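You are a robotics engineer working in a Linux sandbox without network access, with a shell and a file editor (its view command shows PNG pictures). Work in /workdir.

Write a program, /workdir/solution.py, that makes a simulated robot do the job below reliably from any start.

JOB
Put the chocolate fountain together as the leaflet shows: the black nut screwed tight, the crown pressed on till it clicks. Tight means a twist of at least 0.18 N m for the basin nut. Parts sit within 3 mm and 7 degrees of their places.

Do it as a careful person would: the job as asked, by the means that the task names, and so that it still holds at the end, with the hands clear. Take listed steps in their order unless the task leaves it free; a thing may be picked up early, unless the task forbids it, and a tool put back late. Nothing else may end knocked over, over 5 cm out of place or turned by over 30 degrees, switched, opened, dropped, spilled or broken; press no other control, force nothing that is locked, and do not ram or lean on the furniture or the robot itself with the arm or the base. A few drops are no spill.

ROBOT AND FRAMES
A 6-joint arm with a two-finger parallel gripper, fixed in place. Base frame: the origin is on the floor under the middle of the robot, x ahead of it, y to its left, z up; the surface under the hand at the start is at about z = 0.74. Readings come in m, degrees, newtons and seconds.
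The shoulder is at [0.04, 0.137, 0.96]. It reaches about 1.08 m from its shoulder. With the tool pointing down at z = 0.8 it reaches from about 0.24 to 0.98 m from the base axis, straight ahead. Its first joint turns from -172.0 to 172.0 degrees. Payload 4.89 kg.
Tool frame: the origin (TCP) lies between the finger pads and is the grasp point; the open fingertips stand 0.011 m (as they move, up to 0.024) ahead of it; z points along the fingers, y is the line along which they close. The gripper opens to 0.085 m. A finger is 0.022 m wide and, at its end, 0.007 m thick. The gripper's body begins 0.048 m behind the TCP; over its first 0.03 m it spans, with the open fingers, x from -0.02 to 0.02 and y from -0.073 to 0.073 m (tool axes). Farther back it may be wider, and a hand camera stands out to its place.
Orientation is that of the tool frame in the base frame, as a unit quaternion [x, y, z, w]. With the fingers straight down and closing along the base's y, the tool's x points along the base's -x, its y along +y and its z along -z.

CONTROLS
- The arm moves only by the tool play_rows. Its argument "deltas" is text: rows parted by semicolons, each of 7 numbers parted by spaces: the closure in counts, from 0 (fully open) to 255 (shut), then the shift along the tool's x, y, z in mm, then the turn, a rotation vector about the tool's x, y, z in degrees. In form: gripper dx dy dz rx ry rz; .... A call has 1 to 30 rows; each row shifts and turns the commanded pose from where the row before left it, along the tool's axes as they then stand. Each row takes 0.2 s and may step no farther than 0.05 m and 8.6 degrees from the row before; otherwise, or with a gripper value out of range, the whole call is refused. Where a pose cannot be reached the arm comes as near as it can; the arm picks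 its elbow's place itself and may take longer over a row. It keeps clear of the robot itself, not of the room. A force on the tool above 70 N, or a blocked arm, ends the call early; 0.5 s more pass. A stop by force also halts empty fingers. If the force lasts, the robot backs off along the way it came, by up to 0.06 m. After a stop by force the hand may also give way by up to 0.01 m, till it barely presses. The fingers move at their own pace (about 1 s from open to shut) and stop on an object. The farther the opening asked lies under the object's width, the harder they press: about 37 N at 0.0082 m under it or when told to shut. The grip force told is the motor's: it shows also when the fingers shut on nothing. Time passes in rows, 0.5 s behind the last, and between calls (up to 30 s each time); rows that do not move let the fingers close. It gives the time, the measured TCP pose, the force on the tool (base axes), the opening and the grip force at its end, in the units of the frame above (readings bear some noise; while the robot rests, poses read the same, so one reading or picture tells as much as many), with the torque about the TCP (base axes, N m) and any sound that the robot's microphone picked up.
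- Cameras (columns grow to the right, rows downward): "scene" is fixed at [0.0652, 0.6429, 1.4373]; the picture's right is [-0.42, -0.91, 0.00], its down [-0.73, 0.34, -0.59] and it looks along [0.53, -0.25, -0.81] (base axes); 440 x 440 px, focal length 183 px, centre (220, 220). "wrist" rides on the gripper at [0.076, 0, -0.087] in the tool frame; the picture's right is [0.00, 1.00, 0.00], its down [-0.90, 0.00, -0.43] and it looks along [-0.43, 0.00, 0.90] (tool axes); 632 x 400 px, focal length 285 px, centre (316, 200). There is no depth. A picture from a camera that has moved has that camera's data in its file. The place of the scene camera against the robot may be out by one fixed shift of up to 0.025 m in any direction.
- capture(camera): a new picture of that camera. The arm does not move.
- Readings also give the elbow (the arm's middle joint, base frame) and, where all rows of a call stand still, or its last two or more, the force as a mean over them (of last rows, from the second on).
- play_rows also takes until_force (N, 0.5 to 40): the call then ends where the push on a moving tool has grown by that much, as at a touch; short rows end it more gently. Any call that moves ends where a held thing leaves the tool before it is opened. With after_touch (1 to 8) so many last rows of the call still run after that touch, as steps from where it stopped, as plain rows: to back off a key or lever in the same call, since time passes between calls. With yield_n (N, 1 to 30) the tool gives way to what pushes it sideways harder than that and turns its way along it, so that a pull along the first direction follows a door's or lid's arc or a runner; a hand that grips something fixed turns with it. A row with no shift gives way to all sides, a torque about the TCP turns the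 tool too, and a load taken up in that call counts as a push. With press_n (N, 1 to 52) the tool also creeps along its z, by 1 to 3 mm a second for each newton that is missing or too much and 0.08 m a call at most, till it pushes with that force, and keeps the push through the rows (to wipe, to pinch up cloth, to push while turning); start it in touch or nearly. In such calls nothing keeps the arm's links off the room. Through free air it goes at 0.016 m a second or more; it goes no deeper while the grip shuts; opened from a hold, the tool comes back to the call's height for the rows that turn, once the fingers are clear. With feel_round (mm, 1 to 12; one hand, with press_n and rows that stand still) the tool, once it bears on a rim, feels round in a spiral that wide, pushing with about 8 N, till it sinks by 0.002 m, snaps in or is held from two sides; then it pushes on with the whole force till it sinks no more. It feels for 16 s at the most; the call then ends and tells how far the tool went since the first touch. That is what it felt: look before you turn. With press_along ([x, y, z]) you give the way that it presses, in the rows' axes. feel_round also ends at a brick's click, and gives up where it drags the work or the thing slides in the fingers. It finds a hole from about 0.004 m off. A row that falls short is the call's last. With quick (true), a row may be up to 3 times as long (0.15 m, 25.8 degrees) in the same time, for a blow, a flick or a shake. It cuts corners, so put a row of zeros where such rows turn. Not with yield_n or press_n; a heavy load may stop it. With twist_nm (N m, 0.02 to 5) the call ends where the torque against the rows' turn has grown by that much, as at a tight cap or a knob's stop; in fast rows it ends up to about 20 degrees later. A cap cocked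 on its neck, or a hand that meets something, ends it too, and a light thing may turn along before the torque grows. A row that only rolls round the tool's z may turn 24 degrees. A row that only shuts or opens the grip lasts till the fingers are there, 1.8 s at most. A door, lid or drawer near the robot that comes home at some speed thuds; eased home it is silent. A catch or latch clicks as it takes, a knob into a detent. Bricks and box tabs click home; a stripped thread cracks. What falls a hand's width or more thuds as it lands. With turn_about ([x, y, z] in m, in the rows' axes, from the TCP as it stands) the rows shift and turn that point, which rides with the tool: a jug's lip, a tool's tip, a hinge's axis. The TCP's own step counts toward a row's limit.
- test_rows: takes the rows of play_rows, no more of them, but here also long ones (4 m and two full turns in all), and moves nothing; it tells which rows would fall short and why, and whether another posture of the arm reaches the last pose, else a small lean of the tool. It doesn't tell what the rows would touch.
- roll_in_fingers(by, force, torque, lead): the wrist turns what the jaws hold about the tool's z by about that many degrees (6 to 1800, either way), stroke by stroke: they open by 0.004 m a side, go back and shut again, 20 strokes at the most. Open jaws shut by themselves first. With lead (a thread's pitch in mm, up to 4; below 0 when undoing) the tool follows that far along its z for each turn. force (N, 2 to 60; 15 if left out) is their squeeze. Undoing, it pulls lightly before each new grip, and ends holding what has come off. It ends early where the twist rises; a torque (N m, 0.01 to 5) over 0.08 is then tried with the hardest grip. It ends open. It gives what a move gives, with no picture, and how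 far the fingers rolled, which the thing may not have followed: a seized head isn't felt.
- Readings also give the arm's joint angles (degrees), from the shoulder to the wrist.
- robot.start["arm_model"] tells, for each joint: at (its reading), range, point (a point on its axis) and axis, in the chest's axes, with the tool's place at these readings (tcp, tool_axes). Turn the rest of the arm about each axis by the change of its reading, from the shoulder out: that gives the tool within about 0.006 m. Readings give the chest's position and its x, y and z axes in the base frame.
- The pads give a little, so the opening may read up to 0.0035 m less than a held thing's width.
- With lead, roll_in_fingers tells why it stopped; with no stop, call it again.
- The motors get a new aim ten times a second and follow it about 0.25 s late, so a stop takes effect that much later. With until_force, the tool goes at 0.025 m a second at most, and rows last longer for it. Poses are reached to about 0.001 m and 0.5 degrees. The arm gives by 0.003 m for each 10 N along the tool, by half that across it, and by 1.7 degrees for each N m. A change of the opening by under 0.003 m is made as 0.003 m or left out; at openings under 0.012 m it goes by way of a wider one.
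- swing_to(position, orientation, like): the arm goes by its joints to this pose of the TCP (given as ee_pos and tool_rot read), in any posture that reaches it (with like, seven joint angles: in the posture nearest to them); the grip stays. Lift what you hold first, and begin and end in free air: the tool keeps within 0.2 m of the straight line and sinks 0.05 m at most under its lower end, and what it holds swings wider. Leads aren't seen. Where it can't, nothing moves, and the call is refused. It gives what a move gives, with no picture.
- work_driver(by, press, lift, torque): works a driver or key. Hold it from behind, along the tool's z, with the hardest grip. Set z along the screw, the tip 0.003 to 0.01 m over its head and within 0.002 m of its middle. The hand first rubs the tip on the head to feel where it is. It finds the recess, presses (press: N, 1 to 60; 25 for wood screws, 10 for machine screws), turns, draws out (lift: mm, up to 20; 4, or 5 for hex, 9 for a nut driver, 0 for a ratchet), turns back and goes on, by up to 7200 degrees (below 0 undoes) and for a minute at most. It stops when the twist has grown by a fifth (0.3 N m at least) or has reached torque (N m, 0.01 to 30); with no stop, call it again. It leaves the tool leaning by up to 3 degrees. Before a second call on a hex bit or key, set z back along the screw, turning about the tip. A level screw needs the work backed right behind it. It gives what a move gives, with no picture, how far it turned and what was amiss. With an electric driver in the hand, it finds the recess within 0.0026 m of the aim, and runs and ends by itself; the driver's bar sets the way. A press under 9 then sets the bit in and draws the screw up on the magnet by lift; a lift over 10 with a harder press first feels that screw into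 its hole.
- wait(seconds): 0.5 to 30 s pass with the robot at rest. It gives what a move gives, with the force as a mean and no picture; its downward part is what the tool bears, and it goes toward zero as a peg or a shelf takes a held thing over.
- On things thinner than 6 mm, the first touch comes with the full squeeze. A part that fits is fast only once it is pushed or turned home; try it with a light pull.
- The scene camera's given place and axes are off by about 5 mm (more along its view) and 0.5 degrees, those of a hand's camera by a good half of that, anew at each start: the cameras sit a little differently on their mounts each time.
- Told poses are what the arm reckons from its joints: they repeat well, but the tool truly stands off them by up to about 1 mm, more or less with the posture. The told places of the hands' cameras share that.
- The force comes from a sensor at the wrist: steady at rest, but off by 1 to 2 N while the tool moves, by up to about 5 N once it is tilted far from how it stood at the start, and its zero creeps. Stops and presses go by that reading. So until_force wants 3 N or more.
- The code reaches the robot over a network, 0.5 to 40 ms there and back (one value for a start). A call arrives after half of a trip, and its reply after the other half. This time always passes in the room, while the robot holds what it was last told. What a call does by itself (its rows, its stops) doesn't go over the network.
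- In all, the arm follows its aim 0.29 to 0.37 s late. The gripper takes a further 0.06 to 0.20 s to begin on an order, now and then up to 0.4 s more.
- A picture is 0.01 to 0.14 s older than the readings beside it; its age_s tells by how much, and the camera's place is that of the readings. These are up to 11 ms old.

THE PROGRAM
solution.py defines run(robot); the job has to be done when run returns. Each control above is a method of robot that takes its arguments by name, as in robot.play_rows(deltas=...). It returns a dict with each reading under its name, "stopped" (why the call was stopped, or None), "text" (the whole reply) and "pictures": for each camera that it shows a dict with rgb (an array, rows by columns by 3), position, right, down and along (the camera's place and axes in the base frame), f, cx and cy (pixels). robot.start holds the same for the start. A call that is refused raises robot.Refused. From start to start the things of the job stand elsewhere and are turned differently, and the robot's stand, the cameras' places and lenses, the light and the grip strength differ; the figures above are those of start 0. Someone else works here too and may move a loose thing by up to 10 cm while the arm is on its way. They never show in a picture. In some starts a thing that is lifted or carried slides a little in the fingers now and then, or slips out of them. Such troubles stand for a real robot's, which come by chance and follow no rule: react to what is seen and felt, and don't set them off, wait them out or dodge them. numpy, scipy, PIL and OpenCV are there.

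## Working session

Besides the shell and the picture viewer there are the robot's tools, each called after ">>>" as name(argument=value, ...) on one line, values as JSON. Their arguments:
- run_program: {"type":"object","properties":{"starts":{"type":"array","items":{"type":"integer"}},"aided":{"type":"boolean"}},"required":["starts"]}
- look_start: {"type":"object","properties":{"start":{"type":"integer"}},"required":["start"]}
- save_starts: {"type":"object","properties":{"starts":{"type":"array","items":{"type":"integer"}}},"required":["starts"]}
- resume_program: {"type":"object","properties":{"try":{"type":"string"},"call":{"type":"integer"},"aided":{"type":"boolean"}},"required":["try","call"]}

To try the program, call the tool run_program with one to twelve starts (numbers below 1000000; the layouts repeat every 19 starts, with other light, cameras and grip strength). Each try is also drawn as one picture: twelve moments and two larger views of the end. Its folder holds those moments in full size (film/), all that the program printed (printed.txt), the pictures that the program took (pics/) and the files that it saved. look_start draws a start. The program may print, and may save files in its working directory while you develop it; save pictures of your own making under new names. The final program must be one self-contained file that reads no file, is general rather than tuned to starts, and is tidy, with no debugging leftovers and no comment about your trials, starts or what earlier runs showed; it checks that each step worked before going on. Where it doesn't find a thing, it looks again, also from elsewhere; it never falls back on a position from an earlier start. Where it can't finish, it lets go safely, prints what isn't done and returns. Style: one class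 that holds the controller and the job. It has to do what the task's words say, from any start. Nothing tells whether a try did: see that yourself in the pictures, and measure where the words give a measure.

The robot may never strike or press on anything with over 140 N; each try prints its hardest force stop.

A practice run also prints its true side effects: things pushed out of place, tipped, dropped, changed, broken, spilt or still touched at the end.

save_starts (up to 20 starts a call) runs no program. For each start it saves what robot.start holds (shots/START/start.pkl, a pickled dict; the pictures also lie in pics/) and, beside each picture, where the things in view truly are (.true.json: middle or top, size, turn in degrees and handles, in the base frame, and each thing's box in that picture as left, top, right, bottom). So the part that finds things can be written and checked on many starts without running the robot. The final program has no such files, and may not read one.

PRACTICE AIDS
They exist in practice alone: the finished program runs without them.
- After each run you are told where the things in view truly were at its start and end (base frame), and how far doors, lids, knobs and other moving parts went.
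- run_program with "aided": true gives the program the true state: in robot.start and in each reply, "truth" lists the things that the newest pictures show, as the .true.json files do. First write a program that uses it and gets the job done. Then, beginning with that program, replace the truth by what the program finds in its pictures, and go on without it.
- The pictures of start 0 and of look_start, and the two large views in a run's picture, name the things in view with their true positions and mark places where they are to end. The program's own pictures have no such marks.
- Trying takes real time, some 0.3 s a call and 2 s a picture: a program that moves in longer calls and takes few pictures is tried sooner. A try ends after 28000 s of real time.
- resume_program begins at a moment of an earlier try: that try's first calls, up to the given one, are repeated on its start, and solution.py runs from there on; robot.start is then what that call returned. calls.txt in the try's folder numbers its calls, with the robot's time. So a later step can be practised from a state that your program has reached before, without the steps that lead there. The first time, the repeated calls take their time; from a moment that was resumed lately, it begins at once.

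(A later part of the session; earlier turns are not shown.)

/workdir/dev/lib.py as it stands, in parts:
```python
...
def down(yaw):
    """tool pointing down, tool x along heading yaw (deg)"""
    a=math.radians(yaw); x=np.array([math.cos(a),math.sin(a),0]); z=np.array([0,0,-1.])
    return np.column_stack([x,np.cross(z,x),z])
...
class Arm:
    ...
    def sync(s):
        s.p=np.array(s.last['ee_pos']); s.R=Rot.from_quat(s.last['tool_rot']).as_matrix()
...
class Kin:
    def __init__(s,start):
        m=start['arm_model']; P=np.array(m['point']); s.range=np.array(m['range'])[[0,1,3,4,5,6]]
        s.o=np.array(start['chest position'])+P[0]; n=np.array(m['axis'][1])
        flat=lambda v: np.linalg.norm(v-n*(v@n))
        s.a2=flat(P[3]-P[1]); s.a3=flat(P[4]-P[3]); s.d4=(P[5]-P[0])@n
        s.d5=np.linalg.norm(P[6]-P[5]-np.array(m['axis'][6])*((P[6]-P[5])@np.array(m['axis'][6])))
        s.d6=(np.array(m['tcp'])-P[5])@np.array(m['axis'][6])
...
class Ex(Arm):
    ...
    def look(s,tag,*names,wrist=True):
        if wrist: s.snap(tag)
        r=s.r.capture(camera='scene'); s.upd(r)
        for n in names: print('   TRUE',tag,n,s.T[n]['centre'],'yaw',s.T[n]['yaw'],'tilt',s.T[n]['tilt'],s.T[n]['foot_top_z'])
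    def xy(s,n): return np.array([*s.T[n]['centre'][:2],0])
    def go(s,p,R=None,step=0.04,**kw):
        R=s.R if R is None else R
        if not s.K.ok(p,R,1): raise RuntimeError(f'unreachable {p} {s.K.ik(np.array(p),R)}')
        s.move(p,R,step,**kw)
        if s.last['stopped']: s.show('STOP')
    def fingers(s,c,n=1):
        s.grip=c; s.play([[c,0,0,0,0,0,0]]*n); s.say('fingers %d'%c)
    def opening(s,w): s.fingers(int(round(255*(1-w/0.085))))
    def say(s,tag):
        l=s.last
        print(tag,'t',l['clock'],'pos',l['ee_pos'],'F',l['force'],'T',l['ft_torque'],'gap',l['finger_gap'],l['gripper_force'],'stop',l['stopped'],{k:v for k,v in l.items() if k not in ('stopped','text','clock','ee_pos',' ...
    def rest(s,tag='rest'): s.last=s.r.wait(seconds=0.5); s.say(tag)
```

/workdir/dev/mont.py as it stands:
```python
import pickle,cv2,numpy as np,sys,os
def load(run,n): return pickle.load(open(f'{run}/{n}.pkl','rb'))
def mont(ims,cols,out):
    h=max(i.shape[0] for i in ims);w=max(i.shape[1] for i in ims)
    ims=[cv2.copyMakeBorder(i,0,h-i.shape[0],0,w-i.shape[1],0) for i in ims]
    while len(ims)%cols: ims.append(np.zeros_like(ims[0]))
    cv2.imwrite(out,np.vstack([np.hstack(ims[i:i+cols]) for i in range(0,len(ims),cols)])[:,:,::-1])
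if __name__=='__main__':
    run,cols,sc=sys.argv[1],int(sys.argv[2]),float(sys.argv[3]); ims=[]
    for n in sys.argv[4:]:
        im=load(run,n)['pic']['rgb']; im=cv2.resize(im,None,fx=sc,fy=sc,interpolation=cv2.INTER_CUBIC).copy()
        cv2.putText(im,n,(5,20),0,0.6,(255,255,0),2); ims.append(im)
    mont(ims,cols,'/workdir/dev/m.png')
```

```bash
cd /workdir; cut -c1-260 $(ls -d runs/* | tail -1)/printed.txt | grep -v "^chest\|^elbow\|^joint\|^tool_rot"
```

```text
fingers 60 t 4.2 pos [0.1495, 0.5001, 0.9993] F [0.3, -0.3, 0.4] T [0.04, 0.03, 0.0] gap 0.0651 0.1 stop None {'mean force': [0.34, -0.29, 0.42]}
rest t 5.2 pos [0.1495, 0.5001, 0.9993] F [0.2, -0.5, 0.6] T [0.07, 0.01, 0.0] gap 0.0651 0.1 stop None {'mean force': [0.34, -0.3, 0.45]}
fingers 120 t 6.5 pos [0.1495, 0.5001, 0.9993] F [0.3, -0.4, 0.5] T [0.06, 0.02, 0.0] gap 0.0452 0.1 stop None {'mean force': [0.33, -0.31, 0.44]}
rest t 7.5 pos [0.1495, 0.5001, 0.9993] F [0.5, -0.2, 0.5] T [0.03, 0.06, 0.0] gap 0.0452 0.1 stop None {'mean force': [0.35, -0.31, 0.46]}
fingers 180 t 8.8 pos [0.1495, 0.5001, 0.9993] F [0.4, -0.2, 0.4] T [0.04, 0.04, 0.01] gap 0.0254 0.1 stop None {'mean force': [0.34, -0.29, 0.46]}
rest t 9.8 pos [0.1495, 0.5001, 0.9993] F [0.3, -0.3, 0.4] T [0.04, 0.03, 0.0] gap 0.0254 0.1 stop None {'mean force': [0.31, -0.29, 0.47]}
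fingers 255 t 11.1 pos [0.1495, 0.5001, 0.9993] F [0.4, -0.3, 0.5] T [0.04, 0.03, 0.0] gap 0.0 21.1 stop None {'mean force': [0.34, -0.27, 0.46]}
rest t 12.1 pos [0.1495, 0.5001, 0.9993] F [0.3, -0.2, 0.7] T [0.04, 0.02, 0.0] gap 0.0 21.6 stop None {'mean force': [0.32, -0.28, 0.5]}
fingers 200 t 13.4 pos [0.1495, 0.5001, 0.9993] F [0.4, -0.3, 0.5] T [0.04, 0.04, 0.0] gap 0.0179 0.1 stop None {'mean force': [0.34, -0.23, 0.45]}
rest t 14.4 pos [0.1495, 0.5001, 0.9993] F [0.4, -0.5, 0.6] T [0.07, 0.04, 0.01] gap 0.0179 0.1 stop None {'mean force': [0.33, -0.29, 0.47]}
fingers 0 t 16.3 pos [0.1495, 0.5001, 0.9993] F [0.3, -0.2, 0.4] T [0.03, 0.02, 0.0] gap 0.085 0.0 stop None {'mean force': [0.32, -0.27, 0.47]}
rest t 17.3 pos [0.1495, 0.5001, 0.9993] F [0.3, -0.1, 0.5] T [0.01, 0.02, 0.0] gap 0.085 0.1 stop None {'mean force': [0.32, -0.26, 0.47]}
   TRUE s0 basin [0.065, 0.559, 0.761] yaw -101.0 tilt 0 [0.74, 0.783]
   TRUE s0 base [0.307, 0.449, 0.788] yaw 14.0 tilt 0 [0.74, 0.837]
fingers 165 t 19.0 pos [0.1495, 0.5001, 0.9993] F [0.3, -0.4, 0.2] T [0.05, 0.02, 0.0] gap 0.0308 0.1 stop None {'mean force': [0.32, -0.28, 0.42]}
   TRUE s1 basin [0.065, 0.559, 0.761] yaw -101.0 tilt 0 [0.74, 0.783]
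at basin t 24.8 pos [0.1491, 0.5584, 0.7892] F [-0.3, -0.1, 1.9] T [0.0, -0.12, 0.01] gap 0.0308 0.2 stop None {'mean force': [-0.29, 0.05, 1.92]}
fingers 255 t 26.5 pos [0.1491, 0.5584, 0.7886] F [-0.5, 0.1, 1.9] T [-0.03, -0.31, 0.0] gap 0.007 28.4 stop None {'mean force': [-0.39, 0.03, 1.97]}
shut t 27.5 pos [0.1491, 0.5584, 0.7886] F [-0.5, -0.2, 2.0] T [0.01, -0.31, 0.0] gap 0.007 28.6 stop None {'mean force': [-0.43, -0.03, 2.01]}
   TRUE s2 basin [0.065, 0.557, 0.765] yaw -100.0 tilt 3 [0.739, 0.791]
lifted t 30.7 pos [0.149, 0.5584, 0.9184] F [-0.6, -0.2, -0.6] T [0.02, -0.29, -0.02] gap 0.007 28.8 stop None {'mean force': [-0.32, -0.14, -0.63]}
   TRUE s3 basin [0.064, 0.557, 0.895] yaw -100.0 tilt 3 [0.868, 0.921]
   TRUE s3 base [0.307, 0.449, 0.788] yaw 14.0 tilt 0 [0.74, 0.837]
over t 34.2 pos [0.3915, 0.4538, 0.9189] F [-0.5, -0.3, -0.6] T [0.02, -0.27, -0.01] gap 0.007 29.1 stop None {'mean force': [-0.54, -0.12, -0.4]}
   TRUE s4 basin [0.307, 0.453, 0.896] yaw -100.0 tilt 3 [0.869, 0.923]
   TRUE s4 base [0.307, 0.449, 0.788] yaw 14.0 tilt 0 [0.74, 0.837]
   TRUE s5 basin [0.306, 0.451, 0.87] yaw -100.0 tilt 3 [0.843, 0.897]
   TRUE s5 base [0.307, 0.449, 0.788] yaw 14.0 tilt 0 [0.74, 0.837]
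STOP t 36.8 pos [0.3912, 0.4526, 0.8797] rot [-0.697, 0.705, 0.092, -0.093] F [0.8, 0.0, -1.2] T [0.05, -0.38, -0.06] gap 0.007 28.6 q [36.1, 22.4, 0.0, 101.5, 111.6, 81.3, -54.2] stop stopped in row 6: the force on the tool changed by as much as was asked; th
touch t 36.8 pos [0.3912, 0.4526, 0.8797] F [0.8, 0.0, -1.2] T [0.05, -0.38, -0.06] gap 0.007 28.6 stop stopped in row 6: the force on the tool changed by as much as was asked; the commanded pose now lies on the row's line, as far along as the tool got {'stopp
clock: 36.8
ee_pos: [0.3912, 0.4526, 0.8797]
force: [0.8, 0.0, -1.2]
ft_torque: [0.05, -0.38, -0.06]
finger_gap: 0.007
gripper_force: 28.6
stopped in row 6: the force on the tool changed by as much as was asked; the commanded pose now lies on the row's line, as far along as the tool got
rest t 37.8 pos [0.3912, 0.4522, 0.88] F [1.5, 1.3, -1.2] T [0.01, -0.37, -0.09] gap 0.007 29.1 stop None {'mean force': [1.4, 0.94, -1.26]}
   TRUE s6 basin [0.307, 0.452, 0.857] yaw -100.0 tilt 3 [0.83, 0.883]
   TRUE s6 base [0.307, 0.449, 0.788] yaw 14.0 tilt 0 [0.74, 0.837]
still t 39.2 pos [0.3912, 0.4522, 0.8801] F [1.5, 1.0, -1.1] T [0.04, -0.37, -0.09] gap 0.007 28.7 stop None {'mean force': [1.59, 1.21, -1.13]}
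still t 40.5 pos [0.3912, 0.4522, 0.8801] F [1.7, 1.1, -1.0] T [0.02, -0.35, -0.08] gap 0.007 28.6 stop None {'mean force': [1.6, 1.15, -1.02]}
fingers 165 t 41.7 pos [0.3903, 0.4525, 0.8801] F [-0.2, 0.0, 1.5] T [0.0, -0.1, 0.0] gap 0.0304 0.0 stop None {'mean force': [0.11, 0.33, 0.93]}
   TRUE s7 basin [0.306, 0.452, 0.836] yaw -100.0 tilt 0 [0.815, 0.858]
   TRUE s7 base [0.307, 0.449, 0.788] yaw 14.0 tilt 0 [0.74, 0.837]
fingers 90 t 45.3 pos [0.4112, 0.4528, 0.9499] F [-0.6, -0.2, 1.6] T [0.01, -0.16, 0.0] gap 0.0558 0.0 stop None {'mean force': [-0.52, -0.36, 1.7]}
   TRUE s8 nut [0.442, 0.477, 0.746] yaw -123.0 tilt 0 [0.74, 0.753]
   TRUE s8 base [0.307, 0.449, 0.788] yaw 14.0 tilt 0 [0.74, 0.837]
   TRUE s9 nut [0.442, 0.477, 0.746] yaw -123.0 tilt 0 [0.74, 0.753]
STOP t 50.8 pos [0.4414, 0.4765, 0.774] rot [-0.433, 0.902, 0.0, -0.003] F [0.5, 0.4, 2.1] T [-0.11, 0.12, 0.01] gap 0.0558 0.0 q [38.6, 34.2, 0.0, 104.6, 138.5, 89.9, -12.7] stop stopped in row 8: the force on the tool changed by as much as was asked; the com
table t 50.8 pos [0.4414, 0.4765, 0.774] F [0.5, 0.4, 2.1] T [-0.11, 0.12, 0.01] gap 0.0558 0.0 stop stopped in row 8: the force on the tool changed by as much as was asked; the commanded pose now lies on the row's line, as far along as the tool got {'stopped 
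rest t 51.8 pos [0.4415, 0.4766, 0.7742] F [0.1, 0.2, 1.8] T [-0.07, 0.08, -0.01] gap 0.0558 0.1 stop None {'mean force': [0.29, 0.32, 1.76]}
rest t 53.7 pos [0.4419, 0.4776, 0.7792] F [-0.2, -0.1, 0.7] T [0.01, -0.04, 0.0] gap 0.0558 0.2 stop None {'mean force': [-0.18, 0.19, 0.46]}
fingers 255 t 55.6 pos [0.4419, 0.4776, 0.7792] F [-0.3, 0.4, 0.5] T [-0.06, -0.04, -0.01] gap 0.0 23.4 stop None {'mean force': [-0.19, 0.2, 0.47]}
shut t 56.6 pos [0.4419, 0.4775, 0.7792] F [-0.1, 0.3, 0.5] T [-0.05, -0.04, 0.0] gap 0.0 23.4 stop None {'mean force': [-0.16, 0.18, 0.47]}
lifted t 59.9 pos [0.4417, 0.4769, 0.9299] F [-0.1, 0.1, 0.2] T [-0.01, -0.02, -0.01] gap 0.0 23.4 stop None {'mean force': [0.1, 0.0, 0.37]}
   TRUE s10 nut [0.442, 0.477, 0.746] yaw -123.0 tilt 0 [0.74, 0.753]
   TRUE s10 base [0.307, 0.449, 0.788] yaw 14.0 tilt 0 [0.74, 0.837]
   TRUE s11 nut [0.442, 0.477, 0.746] yaw -123.0 tilt 0 [0.74, 0.753]
   TRUE s11 base [0.307, 0.449, 0.788] yaw 14.0 tilt 0 [0.74, 0.837]
   TRUE s12 nut [0.442, 0.477, 0.746] yaw -123.0 tilt 0 [0.74, 0.753]
   TRUE s12 base [0.307, 0.449, 0.788] yaw 14.0 tilt 0 [0.74, 0.837]
touch t 65.5 pos [0.1702, 0.4261, 0.85] F [0.2, 0.0, 1.1] T [0.0, 0.04, 0.01] gap 0.0 23.2 stop None {}
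rest t 66.5 pos [0.1702, 0.4261, 0.8501] F [0.6, 0.1, 0.7] T [-0.03, 0.08, 0.02] gap 0.0 23.8 stop None {'mean force': [0.19, -0.05, 0.78]}
   TRUE s13 nut [0.442, 0.477, 0.746] yaw -123.0 tilt 0 [0.74, 0.753]
   TRUE s13 base [0.307, 0.449, 0.788] yaw 14.0 tilt 0 [0.74, 0.837]
clock: 68.8
ee_pos: [0.1701, 0.4261, 0.85]
force: [0.3, 0.0, 0.8]
mean force: [0.2, -0.03, 0.77]
ft_torque: [0.0, 0.05, 0.02]
finger_gap: 0.0
gripper_force: 23.2
fingers rolled: 0.0
strokes: 0
stopped: the jaws are shut, and hold nothing
   TRUE s14 nut [0.442, 0.477, 0.746] yaw -123.0 tilt 0 [0.74, 0.753]
   TRUE s14 base [0.307, 0.449, 0.788] yaw 14.0 tilt 0 [0.74, 0.837]
   TRUE s14 basin [0.306, 0.452, 0.836] yaw -100.0 tilt 0 [0.815, 0.858]
clock: 71.0
ee_pos: [0.1701, 0.4261, 0.85]
force: [0.0, -0.2, 0.8]
mean force: [0.22, -0.04, 0.76]
ft_torque: [0.03, 0.0, 0.02]
finger_gap: 0.0
gripper_force: 23.4
fingers rolled: 0.0
strokes: 0
stopped: the jaws are shut, and hold nothing
   TRUE s15 nut [0.442, 0.477, 0.746] yaw -123.0 tilt 0 [0.74, 0.753]
   TRUE s15 base [0.307, 0.449, 0.788] yaw 14.0 tilt 0 [0.74, 0.837]
   TRUE s15 basin [0.306, 0.452, 0.836] yaw -100.0 tilt 0 [0.815, 0.858]
```

```bash
cd /workdir; python3 dev/mont.py runs/005_start18 3 1 s1 s2 s3 s4 s5 s6 s7 s8 s9; ls runs/005_start18/film runs/005_start18/pics | head -40
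```

```text
runs/005_start18/film:
00_0s.png
01_11s.png
02_17s.png
03_28s.png
04_34s.png
05_38s.png
06_43s.png
07_49s.png
08_59s.png
09_63s.png
10_69s.png
11_71s.png

runs/005_start18/pics:
000_scene.json
000_scene.png
000_wrist.json
000_wrist.png
017_scene.json
017_scene.png
020_wrist.json
020_wrist.png
021_scene.json
021_scene.png
027_wrist.json
027_wrist.png
028_scene.json
028_scene.png
031_wrist.json
031_wrist.png
032_scene.json
032_scene.png
035_wrist.json
035_wrist.png
036_scene.json
036_scene.png
038_wrist.json
038_wrist.png
039_scene.json
```

View /workdir/dev/m.png

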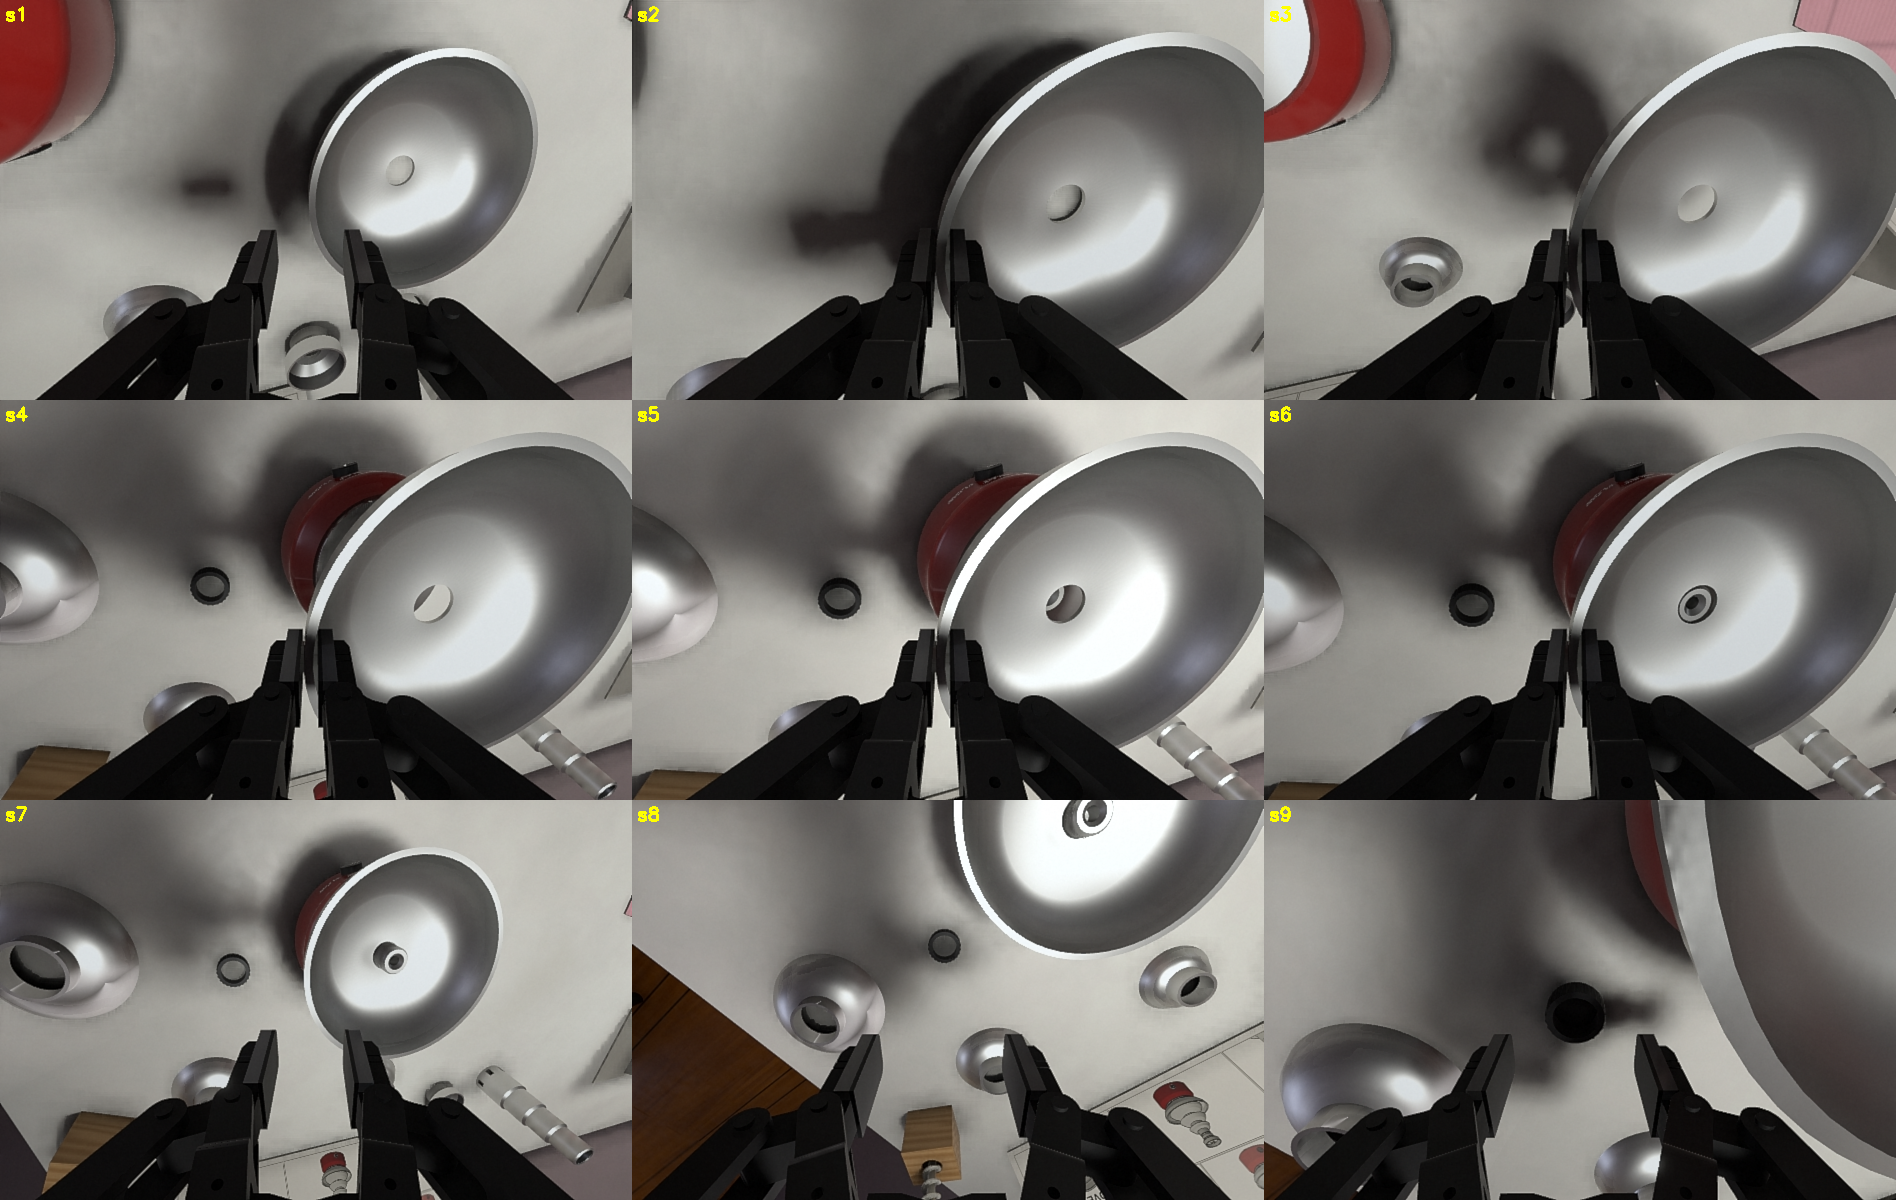

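```bash
cd /workdir; sed -n 40,52p runs/005_start18/calls.txt; python3 - <<'E'
s=open('/workdir/dev/lib.py').read()
s=s.replace("        m=start['arm_model']; P=","""        if 'arm_model' not in start:
            s.range=np.array([[-170,170],[-95,112],[2,164],[-66,273],[-170,170],[-175,175.]]); s.o=np.array([.06,0,.96]); s.a2,s.a3,s.d4,s.d5,s.d6=.425,.392,.134,.1,.242; return
        m=start['arm_model']; P=""")
open('/workdir/dev/lib.py','w').write(s)
E
cat > dev/ex5.py <<'E'
def txt(r): print('   ',[l for l in r['text'].split('\n') if l.split(':')[0] not in ('tool_rot','joint angles','elbow','chest position','chest axes') and not l.startswith('joints')])
def run(robot):
    a=Ex(robot); a.grip=165; print(robot.start.keys()); a.look('s7','basin',wrist=False)
    a.go([*a.p[:2],0.95]); n=a.xy('nut'); R=down(-50)
    a.opening(0.05); a.go(n+Z*0.95,R); a.go(n+Z*0.80); a.look('s9','nut')
    a.go(n+Z*0.75,step=0.005,until_force=6); a.sync(); a.say('table'); a.rest(); a.sync()
    a.go(a.p+Z*0.004); a.rest(); a.fingers(255,1); a.rest('shut')
    a.go(a.p+Z*0.15,step=0.02); a.rest('lifted'); a.look('s10','nut','base')
    st=a.xy('basin')
    a.go([*st[:2],a.p[2]]); a.look('s11','nut','base'); a.go(a.p-Z*0.04); a.look('s12','nut','base')
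    a.go(a.p-Z*0.04,step=0.005,until_force=5); a.sync(); a.say('touch'); a.rest(); a.look('s13','nut','base')
    a.last=robot.roll_in_fingers(by=720,lead=3,torque=0.25); txt(a.last); a.look('s14','nut','base','basin')
    a.last=robot.roll_in_fingers(by=720,lead=3,torque=0.25); txt(a.last); a.look('s15','nut','base','basin')
    a.last=robot.roll_in_fingers(by=720,lead=3,torque=0.25); txt(a.last); a.look('s16','nut','base','basin')
E
cat dev/lib.py dev/ex5.py > solution.py
```

```text
40 39.2 s play_rows
41 40.5 s play_rows
42 41.7 s play_rows
43 43.0 s play_rows
44 43.0 s capture
45 43.1 s capture
46 44.0 s play_rows
47 45.3 s play_rows
48 47.1 s play_rows
49 47.2 s capture
50 47.2 s capture
51 48.7 s play_rows
52 48.7 s capture
```

>>> resume_program(try="005_start18", call=45, aided=true)

```text
start 18: the program ran to its end; ended at 72 s after 36 calls; force stops 0; side effects: none; picture: runs/006_start18/film.png
truly, at the start (base frame, m): fountain base middle [0.307, 0.449, 0.788], turned 14.0 degrees; fountain basin middle [0.065, 0.559, 0.761], turned -101.0 degrees; fountain tower middle [0.041, 0.72, 0.819], turned 0.0 degrees; white auger middle [0.62, 0.673, 0.835], turned -118.0 degrees; large fountain tier middle [0.593, 0.451, 0.761], turned 119.0 degrees; medium fountain tier middle [0.488, 0.636, 0.758], turned -115.0 degrees; small fountain tier middle [0.266, 0.668, 0.756], turned -84.0 degrees; basin nut middle [0.442, 0.477, 0.746], turned -123.0 degrees; fountain crown middle [0.143, 0.731, 0.756], turned -96.0 degrees
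truly, at the end (base frame, m): fountain base middle [0.307, 0.449, 0.788], turned 14.0 degrees; fountain basin middle [0.305, 0.453, 0.836], turned -100.0 degrees; fountain tower middle [0.041, 0.72, 0.819], turned 0.0 degrees; white auger middle [0.62, 0.673, 0.835], turned -118.0 degrees; large fountain tier middle [0.593, 0.451, 0.761], turned 119.0 degrees; medium fountain tier middle [0.488, 0.636, 0.758], turned -115.0 degrees; small fountain tier middle [0.266, 0.668, 0.756], turned -84.0 degrees; basin nut middle [0.442, 0.477, 0.746], turned -123.0 degrees; fountain crown middle [0.143, 0.731, 0.756], turned -96.0 degrees; auger stand middle [0.62, 0.673, 0.773], turned -28.0 degrees; fountain leaflet middle [0.36, 0.884, 0.873], turned 0.0 degrees
truly, parts that move: pink box lid flap turns from 90 (shut) to 0 (open) degrees: 0 at the start, 0 to 0 on the way, 0 at the end; pink box left lid wing turns from 90 (shut) to 0 (open) degrees: 0 at the start, 0 to 0 on the way, 0 at the end; pink box lid turns from 90 (shut) to 0 (open) degrees: 0 at the start, 0 to 0 on the way, 0 at the end
, 0.6] T [-0.02, 0.0, 0.0] gap 0.0 23.8 stop None {'mean force': [-0.1, 0.16, 0.37]}
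lifted t 58.7 pos [0.4418, 0.4765, 0.9536] F [-0.3, -0.2, 0.0] T [0.04, -0.04, -0.01] gap 0.0 23.1 stop None {'mean force': [-0.37, -0.25, -0.04]}
   TRUE s10 nut [0.442, 0.477, 0.746] yaw -123.0 tilt 0 [0.74, 0.753]
   TRUE s10 base [0.307, 0.449, 0.788] yaw 14.0 tilt 0 [0.74, 0.837]
   TRUE s11 nut [0.442, 0.477, 0.746] yaw -123.0 tilt 0 [0.74, 0.753]
   TRUE s11 base [0.307, 0.449, 0.788] yaw 14.0 tilt 0 [0.74, 0.837]
   TRUE s12 nut [0.442, 0.477, 0.746] yaw -123.0 tilt 0 [0.74, 0.753]
   TRUE s12 base [0.307, 0.449, 0.788] yaw 14.0 tilt 0 [0.74, 0.837]
touch t 63.9 pos [0.3039, 0.4531, 0.8737] F [0.3, -0.4, 0.7] T [0.06, 0.04, 0.0] gap 0.0 23.8 stop None {}
rest t 64.9 pos [0.3039, 0.4531, 0.8737] F [0.3, -0.6, 0.5] T [0.08, 0.04, 0.0] gap 0.0 23.6 stop None {'mean force': [0.11, -0.41, 0.59]}
   TRUE s13 nut [0.442, 0.477, 0.746] yaw -123.0 tilt 0 [0.74, 0.753]
   TRUE s13 base [0.307, 0.449, 0.788] yaw 14.0 tilt 0 [0.74, 0.837]
    ['clock: 67.1', 'ee_pos: [0.3039, 0.4531, 0.8737]', 'force: [0.1, -0.3, 0.7]', 'mean force: [0.1, -0.41, 0.61]', 'ft_torque: [0.04, 0.01, 0.0]', 'finger_gap: 0.0', 'gripper_force: 23.2', 'fingers rolled: 0.0', 'strokes: 0', 'stopped: the jaws are shut, and hold nothing']
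   TRUE s14 nut [0.442, 0.477, 0.746] yaw -123.0 tilt 0 [0.74, 0.753]
   TRUE s14 base [0.307, 0.449, 0.788] yaw 14.0 tilt 0 [0.74, 0.837]
   TRUE s14 basin [0.305, 0.453, 0.836] yaw -100.0 tilt 0 [0.815, 0.858]
    ['clock: 69.3', 'ee_pos: [0.3039, 0.4531, 0.8737]', 'force: [0.1, -0.6, 0.5]', 'mean force: [0.13, -0.39, 0.61]', 'ft_torque: [0.07, 0.01, 0.01]', 'finger_gap: 0.0', 'gripper_force: 23.6', 'fingers rolled: 0.0', 'strokes: 0', 'stopped: the jaws are shut, and hold nothing']
   TRUE s15 nut [0.442, 0.477, 0.746] yaw -123.0 tilt 0 [0.74, 0.753]
   TRUE s15 base [0.307, 0.449, 0.788] yaw 14.0 tilt 0 [0.74, 0.837]
   TRUE s15 basin [0.305, 0.453, 0.836] yaw -100.0 tilt 0 [0.815, 0.858]
    ['clock: 71.5', 'ee_pos: [0.3039, 0.4531, 0.8737]', 'force: [0.4, -0.7, 0.6]', 'mean force: [0.13, -0.4, 0.6]', 'ft_torque: [0.09, 0.05, 0.01]', 'finger_gap: 0.0', 'gripper_force: 23.6', 'fingers rolled: 0.0', 'strokes: 0', 'stopped: the jaws are shut, and hold nothing']
   TRUE s16 nut [0.442, 0.477, 0.746] yaw -123.0 tilt 0 [0.74, 0.753]
   TRUE s16 base [0.307, 0.449, 0.788] yaw 14.0 tilt 0 [0.74, 0.837]
   TRUE s16 basin [0.305, 0.453, 0.836] yaw -100.0 tilt 0 [0.815, 0.858]
```

```bash
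cd /workdir; R=$(ls -d runs/* | tail -1); echo $R; cut -c1-330 $R/printed.txt | head -24;  python3 dev/mont.py $R 3 1 s10 s12 s13 s14 s15 s16
```

```text
runs/006_start18
dict_keys(['stopped', 'text', 'clock', 'ee_pos', 'tool_rot', 'force', 'ft_torque', 'finger_gap', 'gripper_force', 'joint angles', 'elbow', 'chest position', 'chest axes', 'taken', 'truth', 'pictures', 'arm_model'])
   TRUE s7 basin [0.306, 0.452, 0.836] yaw -100.0 tilt 0 [0.815, 0.858]
fingers 105 t 45.3 pos [0.4111, 0.4528, 0.9501] F [-0.5, -0.4, 1.6] T [0.04, -0.16, -0.02] gap 0.0503 0.0 stop None {'mean force': [-0.56, -0.32, 1.75]}
   TRUE s9 nut [0.442, 0.477, 0.746] yaw -123.0 tilt 0 [0.74, 0.753]
STOP t 49.8 pos [0.4426, 0.4764, 0.7987] rot [0.907, -0.422, -0.004, 0.003] F [0.1, -0.2, 0.3] T [0.02, -0.01, 0.0] gap 0.0503 0.1 q [38.4, 31.7, 0.0, 103.8, 135.0, 89.7, -91.7] stop stopped in row 3: the force on the tool changed by as much as was asked; the commanded pose now lies on the row's line, as far along as the tool go
table t 49.8 pos [0.4426, 0.4764, 0.7987] F [0.1, -0.2, 0.3] T [0.02, -0.01, 0.0] gap 0.0503 0.1 stop stopped in row 3: the force on the tool changed by as much as was asked; the commanded pose now lies on the row's line, as far along as the tool got {'stopped in row 3': "the force on the tool changed by as much as was asked; th
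rest t 50.8 pos [0.4428, 0.4766, 0.7991] F [2.9, -0.6, 0.1] T [0.04, 0.16, 0.11] gap 0.0503 0.1 stop None {'mean force': [2.31, -0.43, 0.35]}
rest t 52.7 pos [0.4421, 0.4768, 0.803] F [1.4, 0.0, -0.2] T [0.0, 0.01, 0.06] gap 0.0503 0.0 stop None {'mean force': [1.53, -0.18, -0.29]}
fingers 255 t 54.4 pos [0.4419, 0.4768, 0.8029] F [-0.1, 0.2, 0.5] T [-0.02, -0.02, -0.01] gap 0.0 23.7 stop None {'mean force': [0.15, 0.11, 0.28]}
shut t 55.4 pos [0.4419, 0.4768, 0.8029] F [0.0, 0.1, 0.6] T [-0.02, 0.0, 0.0] gap 0.0 23.8 stop None {'mean force': [-0.1, 0.16, 0.37]}
lifted t 58.7 pos [0.4418, 0.4765, 0.9536] F [-0.3, -0.2, 0.0] T [0.04, -0.04, -0.01] gap 0.0 23.1 stop None {'mean force': [-0.37, -0.25, -0.04]}
   TRUE s10 nut [0.442, 0.477, 0.746] yaw -123.0 tilt 0 [0.74, 0.753]
   TRUE s10 base [0.307, 0.449, 0.788] yaw 14.0 tilt 0 [0.74, 0.837]
   TRUE s11 nut [0.442, 0.477, 0.746] yaw -123.0 tilt 0 [0.74, 0.753]
   TRUE s11 base [0.307, 0.449, 0.788] yaw 14.0 tilt 0 [0.74, 0.837]
   TRUE s12 nut [0.442, 0.477, 0.746] yaw -123.0 tilt 0 [0.74, 0.753]
   TRUE s12 base [0.307, 0.449, 0.788] yaw 14.0 tilt 0 [0.74, 0.837]
touch t 63.9 pos [0.3039, 0.4531, 0.8737] F [0.3, -0.4, 0.7] T [0.06, 0.04, 0.0] gap 0.0 23.8 stop None {}
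rest t 64.9 pos [0.3039, 0.4531, 0.8737] F [0.3, -0.6, 0.5] T [0.08, 0.04, 0.0] gap 0.0 23.6 stop None {'mean force': [0.11, -0.41, 0.59]}
   TRUE s13 nut [0.442, 0.477, 0.746] yaw -123.0 tilt 0 [0.74, 0.753]
   TRUE s13 base [0.307, 0.449, 0.788] yaw 14.0 tilt 0 [0.74, 0.837]
    ['clock: 67.1', 'ee_pos: [0.3039, 0.4531, 0.8737]', 'force: [0.1, -0.3, 0.7]', 'mean force: [0.1, -0.41, 0.61]', 'ft_torque: [0.04, 0.01, 0.0]', 'finger_gap: 0.0', 'gripper_force: 23.2', 'fingers rolled: 0.0', 'strokes: 0', 'stopped: the jaws are shut, and hold nothing']
   TRUE s14 nut [0.442, 0.477, 0.746] yaw -123.0 tilt 0 [0.74, 0.753]
   TRUE s14 base [0.307, 0.449, 0.788] yaw 14.0 tilt 0 [0.74, 0.837]
```

View /workdir/dev/m.png

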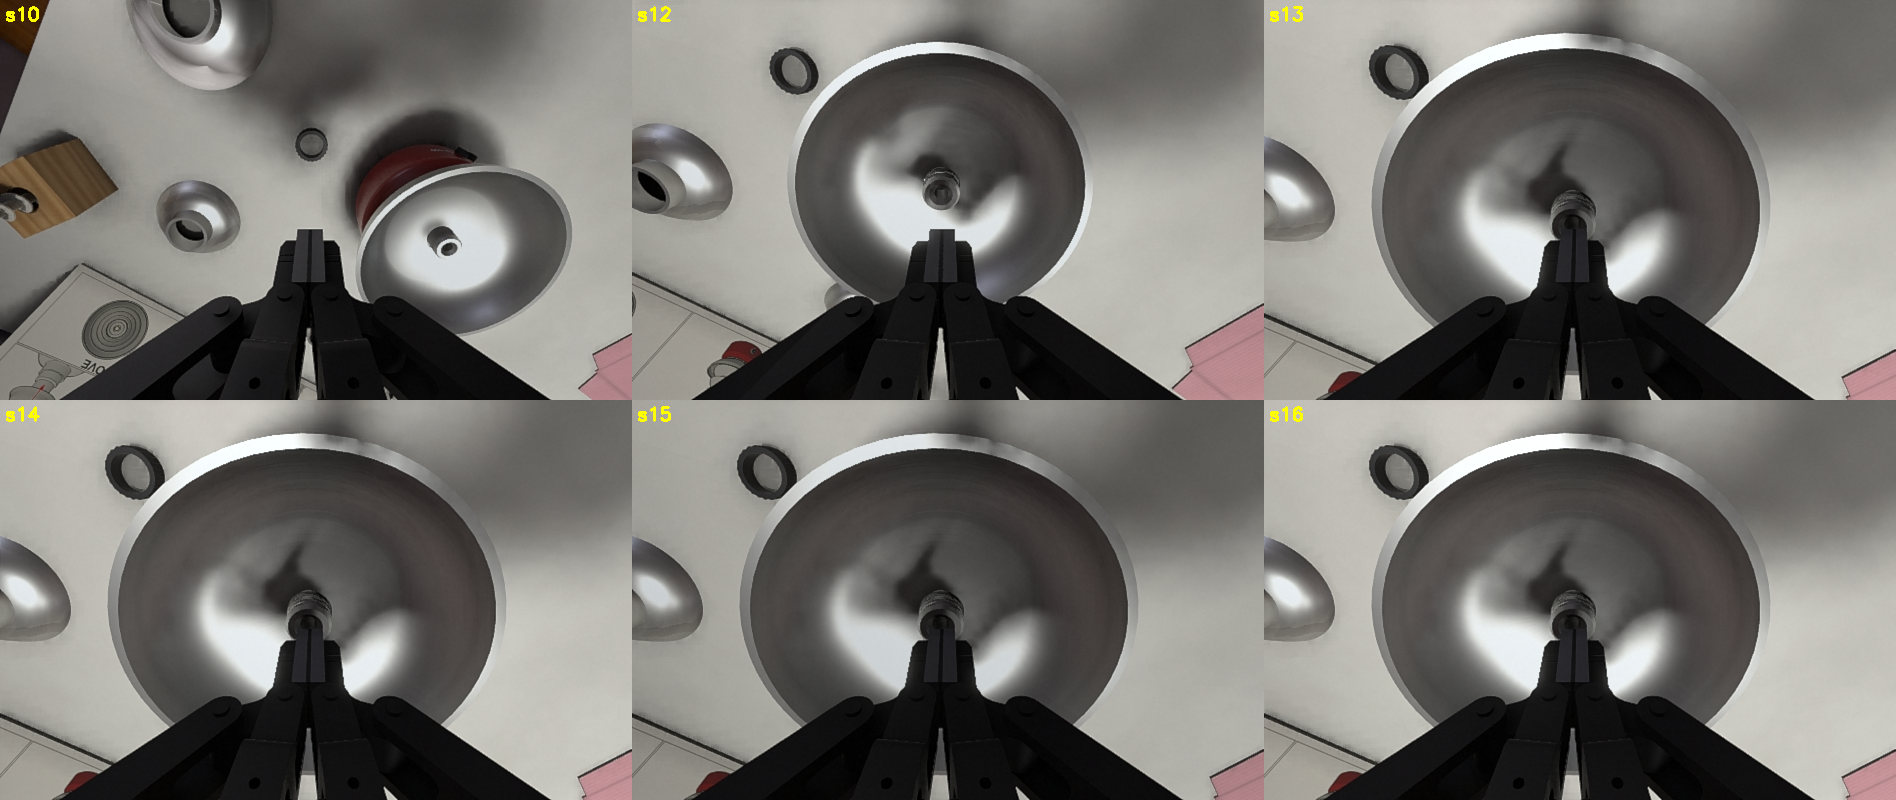

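```bash
cd /workdir; sed -i 's/R=down(-50)/R=down(8); a.go([*a.p[:2],0.95],down(-100))/' dev/ex5.py; cat dev/lib.py dev/ex5.py > solution.py
```

```text
(no output)
```

>>> resume_program(try="005_start18", call=45, aided=true)

```text
start 18: the program ran to its end; ended at 167 s after 37 calls; force stops 0; side effects: none; picture: runs/007_start18/film.png
truly, at the start (base frame, m): fountain base middle [0.307, 0.449, 0.788], turned 14.0 degrees; fountain basin middle [0.065, 0.559, 0.761], turned -101.0 degrees; fountain tower middle [0.041, 0.72, 0.819], turned 0.0 degrees; white auger middle [0.62, 0.673, 0.835], turned -118.0 degrees; large fountain tier middle [0.593, 0.451, 0.761], turned 119.0 degrees; medium fountain tier middle [0.488, 0.636, 0.758], turned -115.0 degrees; small fountain tier middle [0.266, 0.668, 0.756], turned -84.0 degrees; basin nut middle [0.442, 0.477, 0.746], turned -123.0 degrees; fountain crown middle [0.143, 0.731, 0.756], turned -96.0 degrees
truly, at the end (base frame, m): fountain base middle [0.306, 0.448, 0.788], turned 7.0 degrees; fountain basin middle [0.306, 0.451, 0.836], turned -108.0 degrees; fountain tower middle [0.041, 0.72, 0.819], turned 0.0 degrees; white auger middle [0.62, 0.673, 0.835], turned -118.0 degrees; large fountain tier middle [0.593, 0.451, 0.761], turned 119.0 degrees; medium fountain tier middle [0.488, 0.636, 0.758], turned -115.0 degrees; small fountain tier middle [0.266, 0.668, 0.756], turned -84.0 degrees; basin nut middle [0.306, 0.451, 0.824], turned -140.0 degrees; fountain crown middle [0.143, 0.731, 0.756], turned -96.0 degrees; auger stand middle [0.62, 0.673, 0.773], turned -28.0 degrees; fountain leaflet middle [0.36, 0.884, 0.873], turned 0.0 degrees
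tilt 0 [0.74, 0.837]
STOP t 67.9 pos [0.3065, 0.4522, 0.8488] rot [0.998, 0.069, 0.0, 0.003] F [0.5, 0.3, 1.8] T [0.04, 0.0, 0.01] gap 0.0331 28.6 q [46.4, 16.4, 0.0, 118.4, 134.7, 90.2, -141.5] stop stopped in row 8: the force on the tool changed by as much as was asked; the commanded pose now lies on the row's line, as far along as the tool got
touch t 67.9 pos [0.3065, 0.4522, 0.8488] F [0.5, 0.3, 1.8] T [0.04, 0.0, 0.01] gap 0.0331 28.6 stop stopped in row 8: the force on the tool changed by as much as was asked; the commanded pose now lies on the row's line, as far along as the tool got {'stopped in row 8': "the force on the tool changed by as much as was asked; the commanded pose now lies on the row's line, as far along as the tool got"}
rest t 68.9 pos [0.3065, 0.4522, 0.8488] F [1.6, 2.9, 0.6] T [0.07, 0.01, 0.04] gap 0.0331 28.8 stop None {'mean force': [1.31, 2.47, 0.94]}
   TRUE s13 nut [0.306, 0.452, 0.83] yaw -124.0 tilt 0 [0.824, 0.837]
   TRUE s13 base [0.307, 0.449, 0.788] yaw 14.0 tilt 0 [0.74, 0.837]
    ['clock: 113.6', 'ee_pos: [0.3064, 0.4517, 0.8453]', 'force: [0.4, -0.2, 0.5]', 'mean force: [0.32, 0.01, 0.27]', 'ft_torque: [0.02, 0.04, 0.01]', 'finger_gap: 0.0499', 'gripper_force: 0.2', 'fingers rolled: 720.0', 'strokes: 5']
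   TRUE s14 nut [0.306, 0.452, 0.826] yaw -125.0 tilt 0 [0.82, 0.833]
   TRUE s14 base [0.307, 0.449, 0.788] yaw 14.0 tilt 0 [0.74, 0.837]
   TRUE s14 basin [0.306, 0.452, 0.836] yaw -100.0 tilt 0 [0.815, 0.858]
    ['clock: 153.8', 'ee_pos: [0.3065, 0.4521, 0.8439]', 'force: [0.4, -0.1, 0.2]', 'mean force: [0.16, 0.06, 0.25]', 'ft_torque: [0.01, 0.06, -0.01]', 'finger_gap: 0.0499', 'gripper_force: 0.1', 'fingers rolled: 360.0', 'strokes: 5', 'stopped: the twist at the wrist rose to the torque asked for']
   TRUE s15 nut [0.306, 0.451, 0.824] yaw -138.0 tilt 0 [0.818, 0.831]
   TRUE s15 base [0.306, 0.448, 0.788] yaw 7.0 tilt 0 [0.74, 0.837]
   TRUE s15 basin [0.306, 0.451, 0.836] yaw -107.0 tilt 0 [0.815, 0.858]
    ['clock: 166.5', 'ee_pos: [0.3065, 0.4522, 0.8441]', 'force: [0.3, -0.2, 0.8]', 'mean force: [0.22, -0.07, 0.51]', 'ft_torque: [0.03, 0.03, 0.01]', 'finger_gap: 0.0491', 'gripper_force: 0.1', 'fingers rolled: 0.0', 'strokes: 2', 'stopped: the twist at the wrist rose to the torque asked for']
   TRUE s16 nut [0.306, 0.451, 0.824] yaw -140.0 tilt 0 [0.818, 0.831]
   TRUE s16 base [0.306, 0.448, 0.788] yaw 7.0 tilt 0 [0.74, 0.837]
   TRUE s16 basin [0.306, 0.451, 0.836] yaw -108.0 tilt 0 [0.815, 0.858]
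```

```bash
cd /workdir; R=$(ls -d runs/* | tail -1); echo $R; cut -c1-250 $R/printed.txt | head -12;  python3 dev/mont.py $R 3 1 s10 s12 s13 s14 s15 s16
```

```text
runs/007_start18
dict_keys(['stopped', 'text', 'clock', 'ee_pos', 'tool_rot', 'force', 'ft_torque', 'finger_gap', 'gripper_force', 'joint angles', 'elbow', 'chest position', 'chest axes', 'taken', 'truth', 'pictures', 'arm_model'])
   TRUE s7 basin [0.306, 0.452, 0.836] yaw -100.0 tilt 0 [0.815, 0.858]
fingers 105 t 46.6 pos [0.4111, 0.4522, 0.9506] F [-0.2, -0.3, 0.3] T [0.04, -0.03, 0.01] gap 0.0503 0.1 stop None {'mean force': [-0.22, -0.25, 0.22]}
   TRUE s9 nut [0.442, 0.477, 0.746] yaw -123.0 tilt 0 [0.74, 0.753]
STOP t 54.3 pos [0.4425, 0.4766, 0.7606] rot [0.998, 0.069, -0.001, 0.002] F [0.4, -0.4, 1.8] T [0.01, 0.01, 0.0] gap 0.0503 0.1 q [38.7, 35.6, 0.0, 104.8, 140.3, 90.2, -149.2] stop stopped in row 11: the force on the tool changed by as much as was a
table t 54.3 pos [0.4425, 0.4766, 0.7606] F [0.4, -0.4, 1.8] T [0.01, 0.01, 0.0] gap 0.0503 0.1 stop stopped in row 11: the force on the tool changed by as much as was asked; the commanded pose now lies on the row's line, as far along as the tool got
rest t 55.3 pos [0.4424, 0.4767, 0.7606] F [0.2, -0.4, 1.8] T [0.01, 0.0, 0.01] gap 0.0503 0.0 stop None {'mean force': [0.44, -0.61, 1.87]}
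rest t 57.2 pos [0.4423, 0.4768, 0.7647] F [0.1, -0.2, 0.2] T [0.02, 0.01, -0.01] gap 0.0503 0.1 stop None {'mean force': [-0.04, -0.07, 0.24]}
fingers 255 t 58.7 pos [0.4424, 0.4768, 0.7647] F [0.1, -0.1, 0.2] T [0.0, 0.02, -0.01] gap 0.0331 28.4 stop None {'mean force': [-0.03, -0.07, 0.29]}
shut t 59.7 pos [0.4424, 0.4768, 0.7647] F [0.2, -0.1, 0.1] T [0.02, 0.01, -0.01] gap 0.0331 29.0 stop None {'mean force': [-0.03, -0.05, 0.33]}
lifted t 63.0 pos [0.4424, 0.4764, 0.9147] F [-0.5, -0.5, -0.3] T [0.07, -0.07, 0.0] gap 0.0331 28.7 stop None {'mean force': [-0.33, -0.39, -0.18]}
   TRUE s10 nut [0.442, 0.476, 0.897] yaw -124.0 tilt 0 [0.89, 0.903]
```

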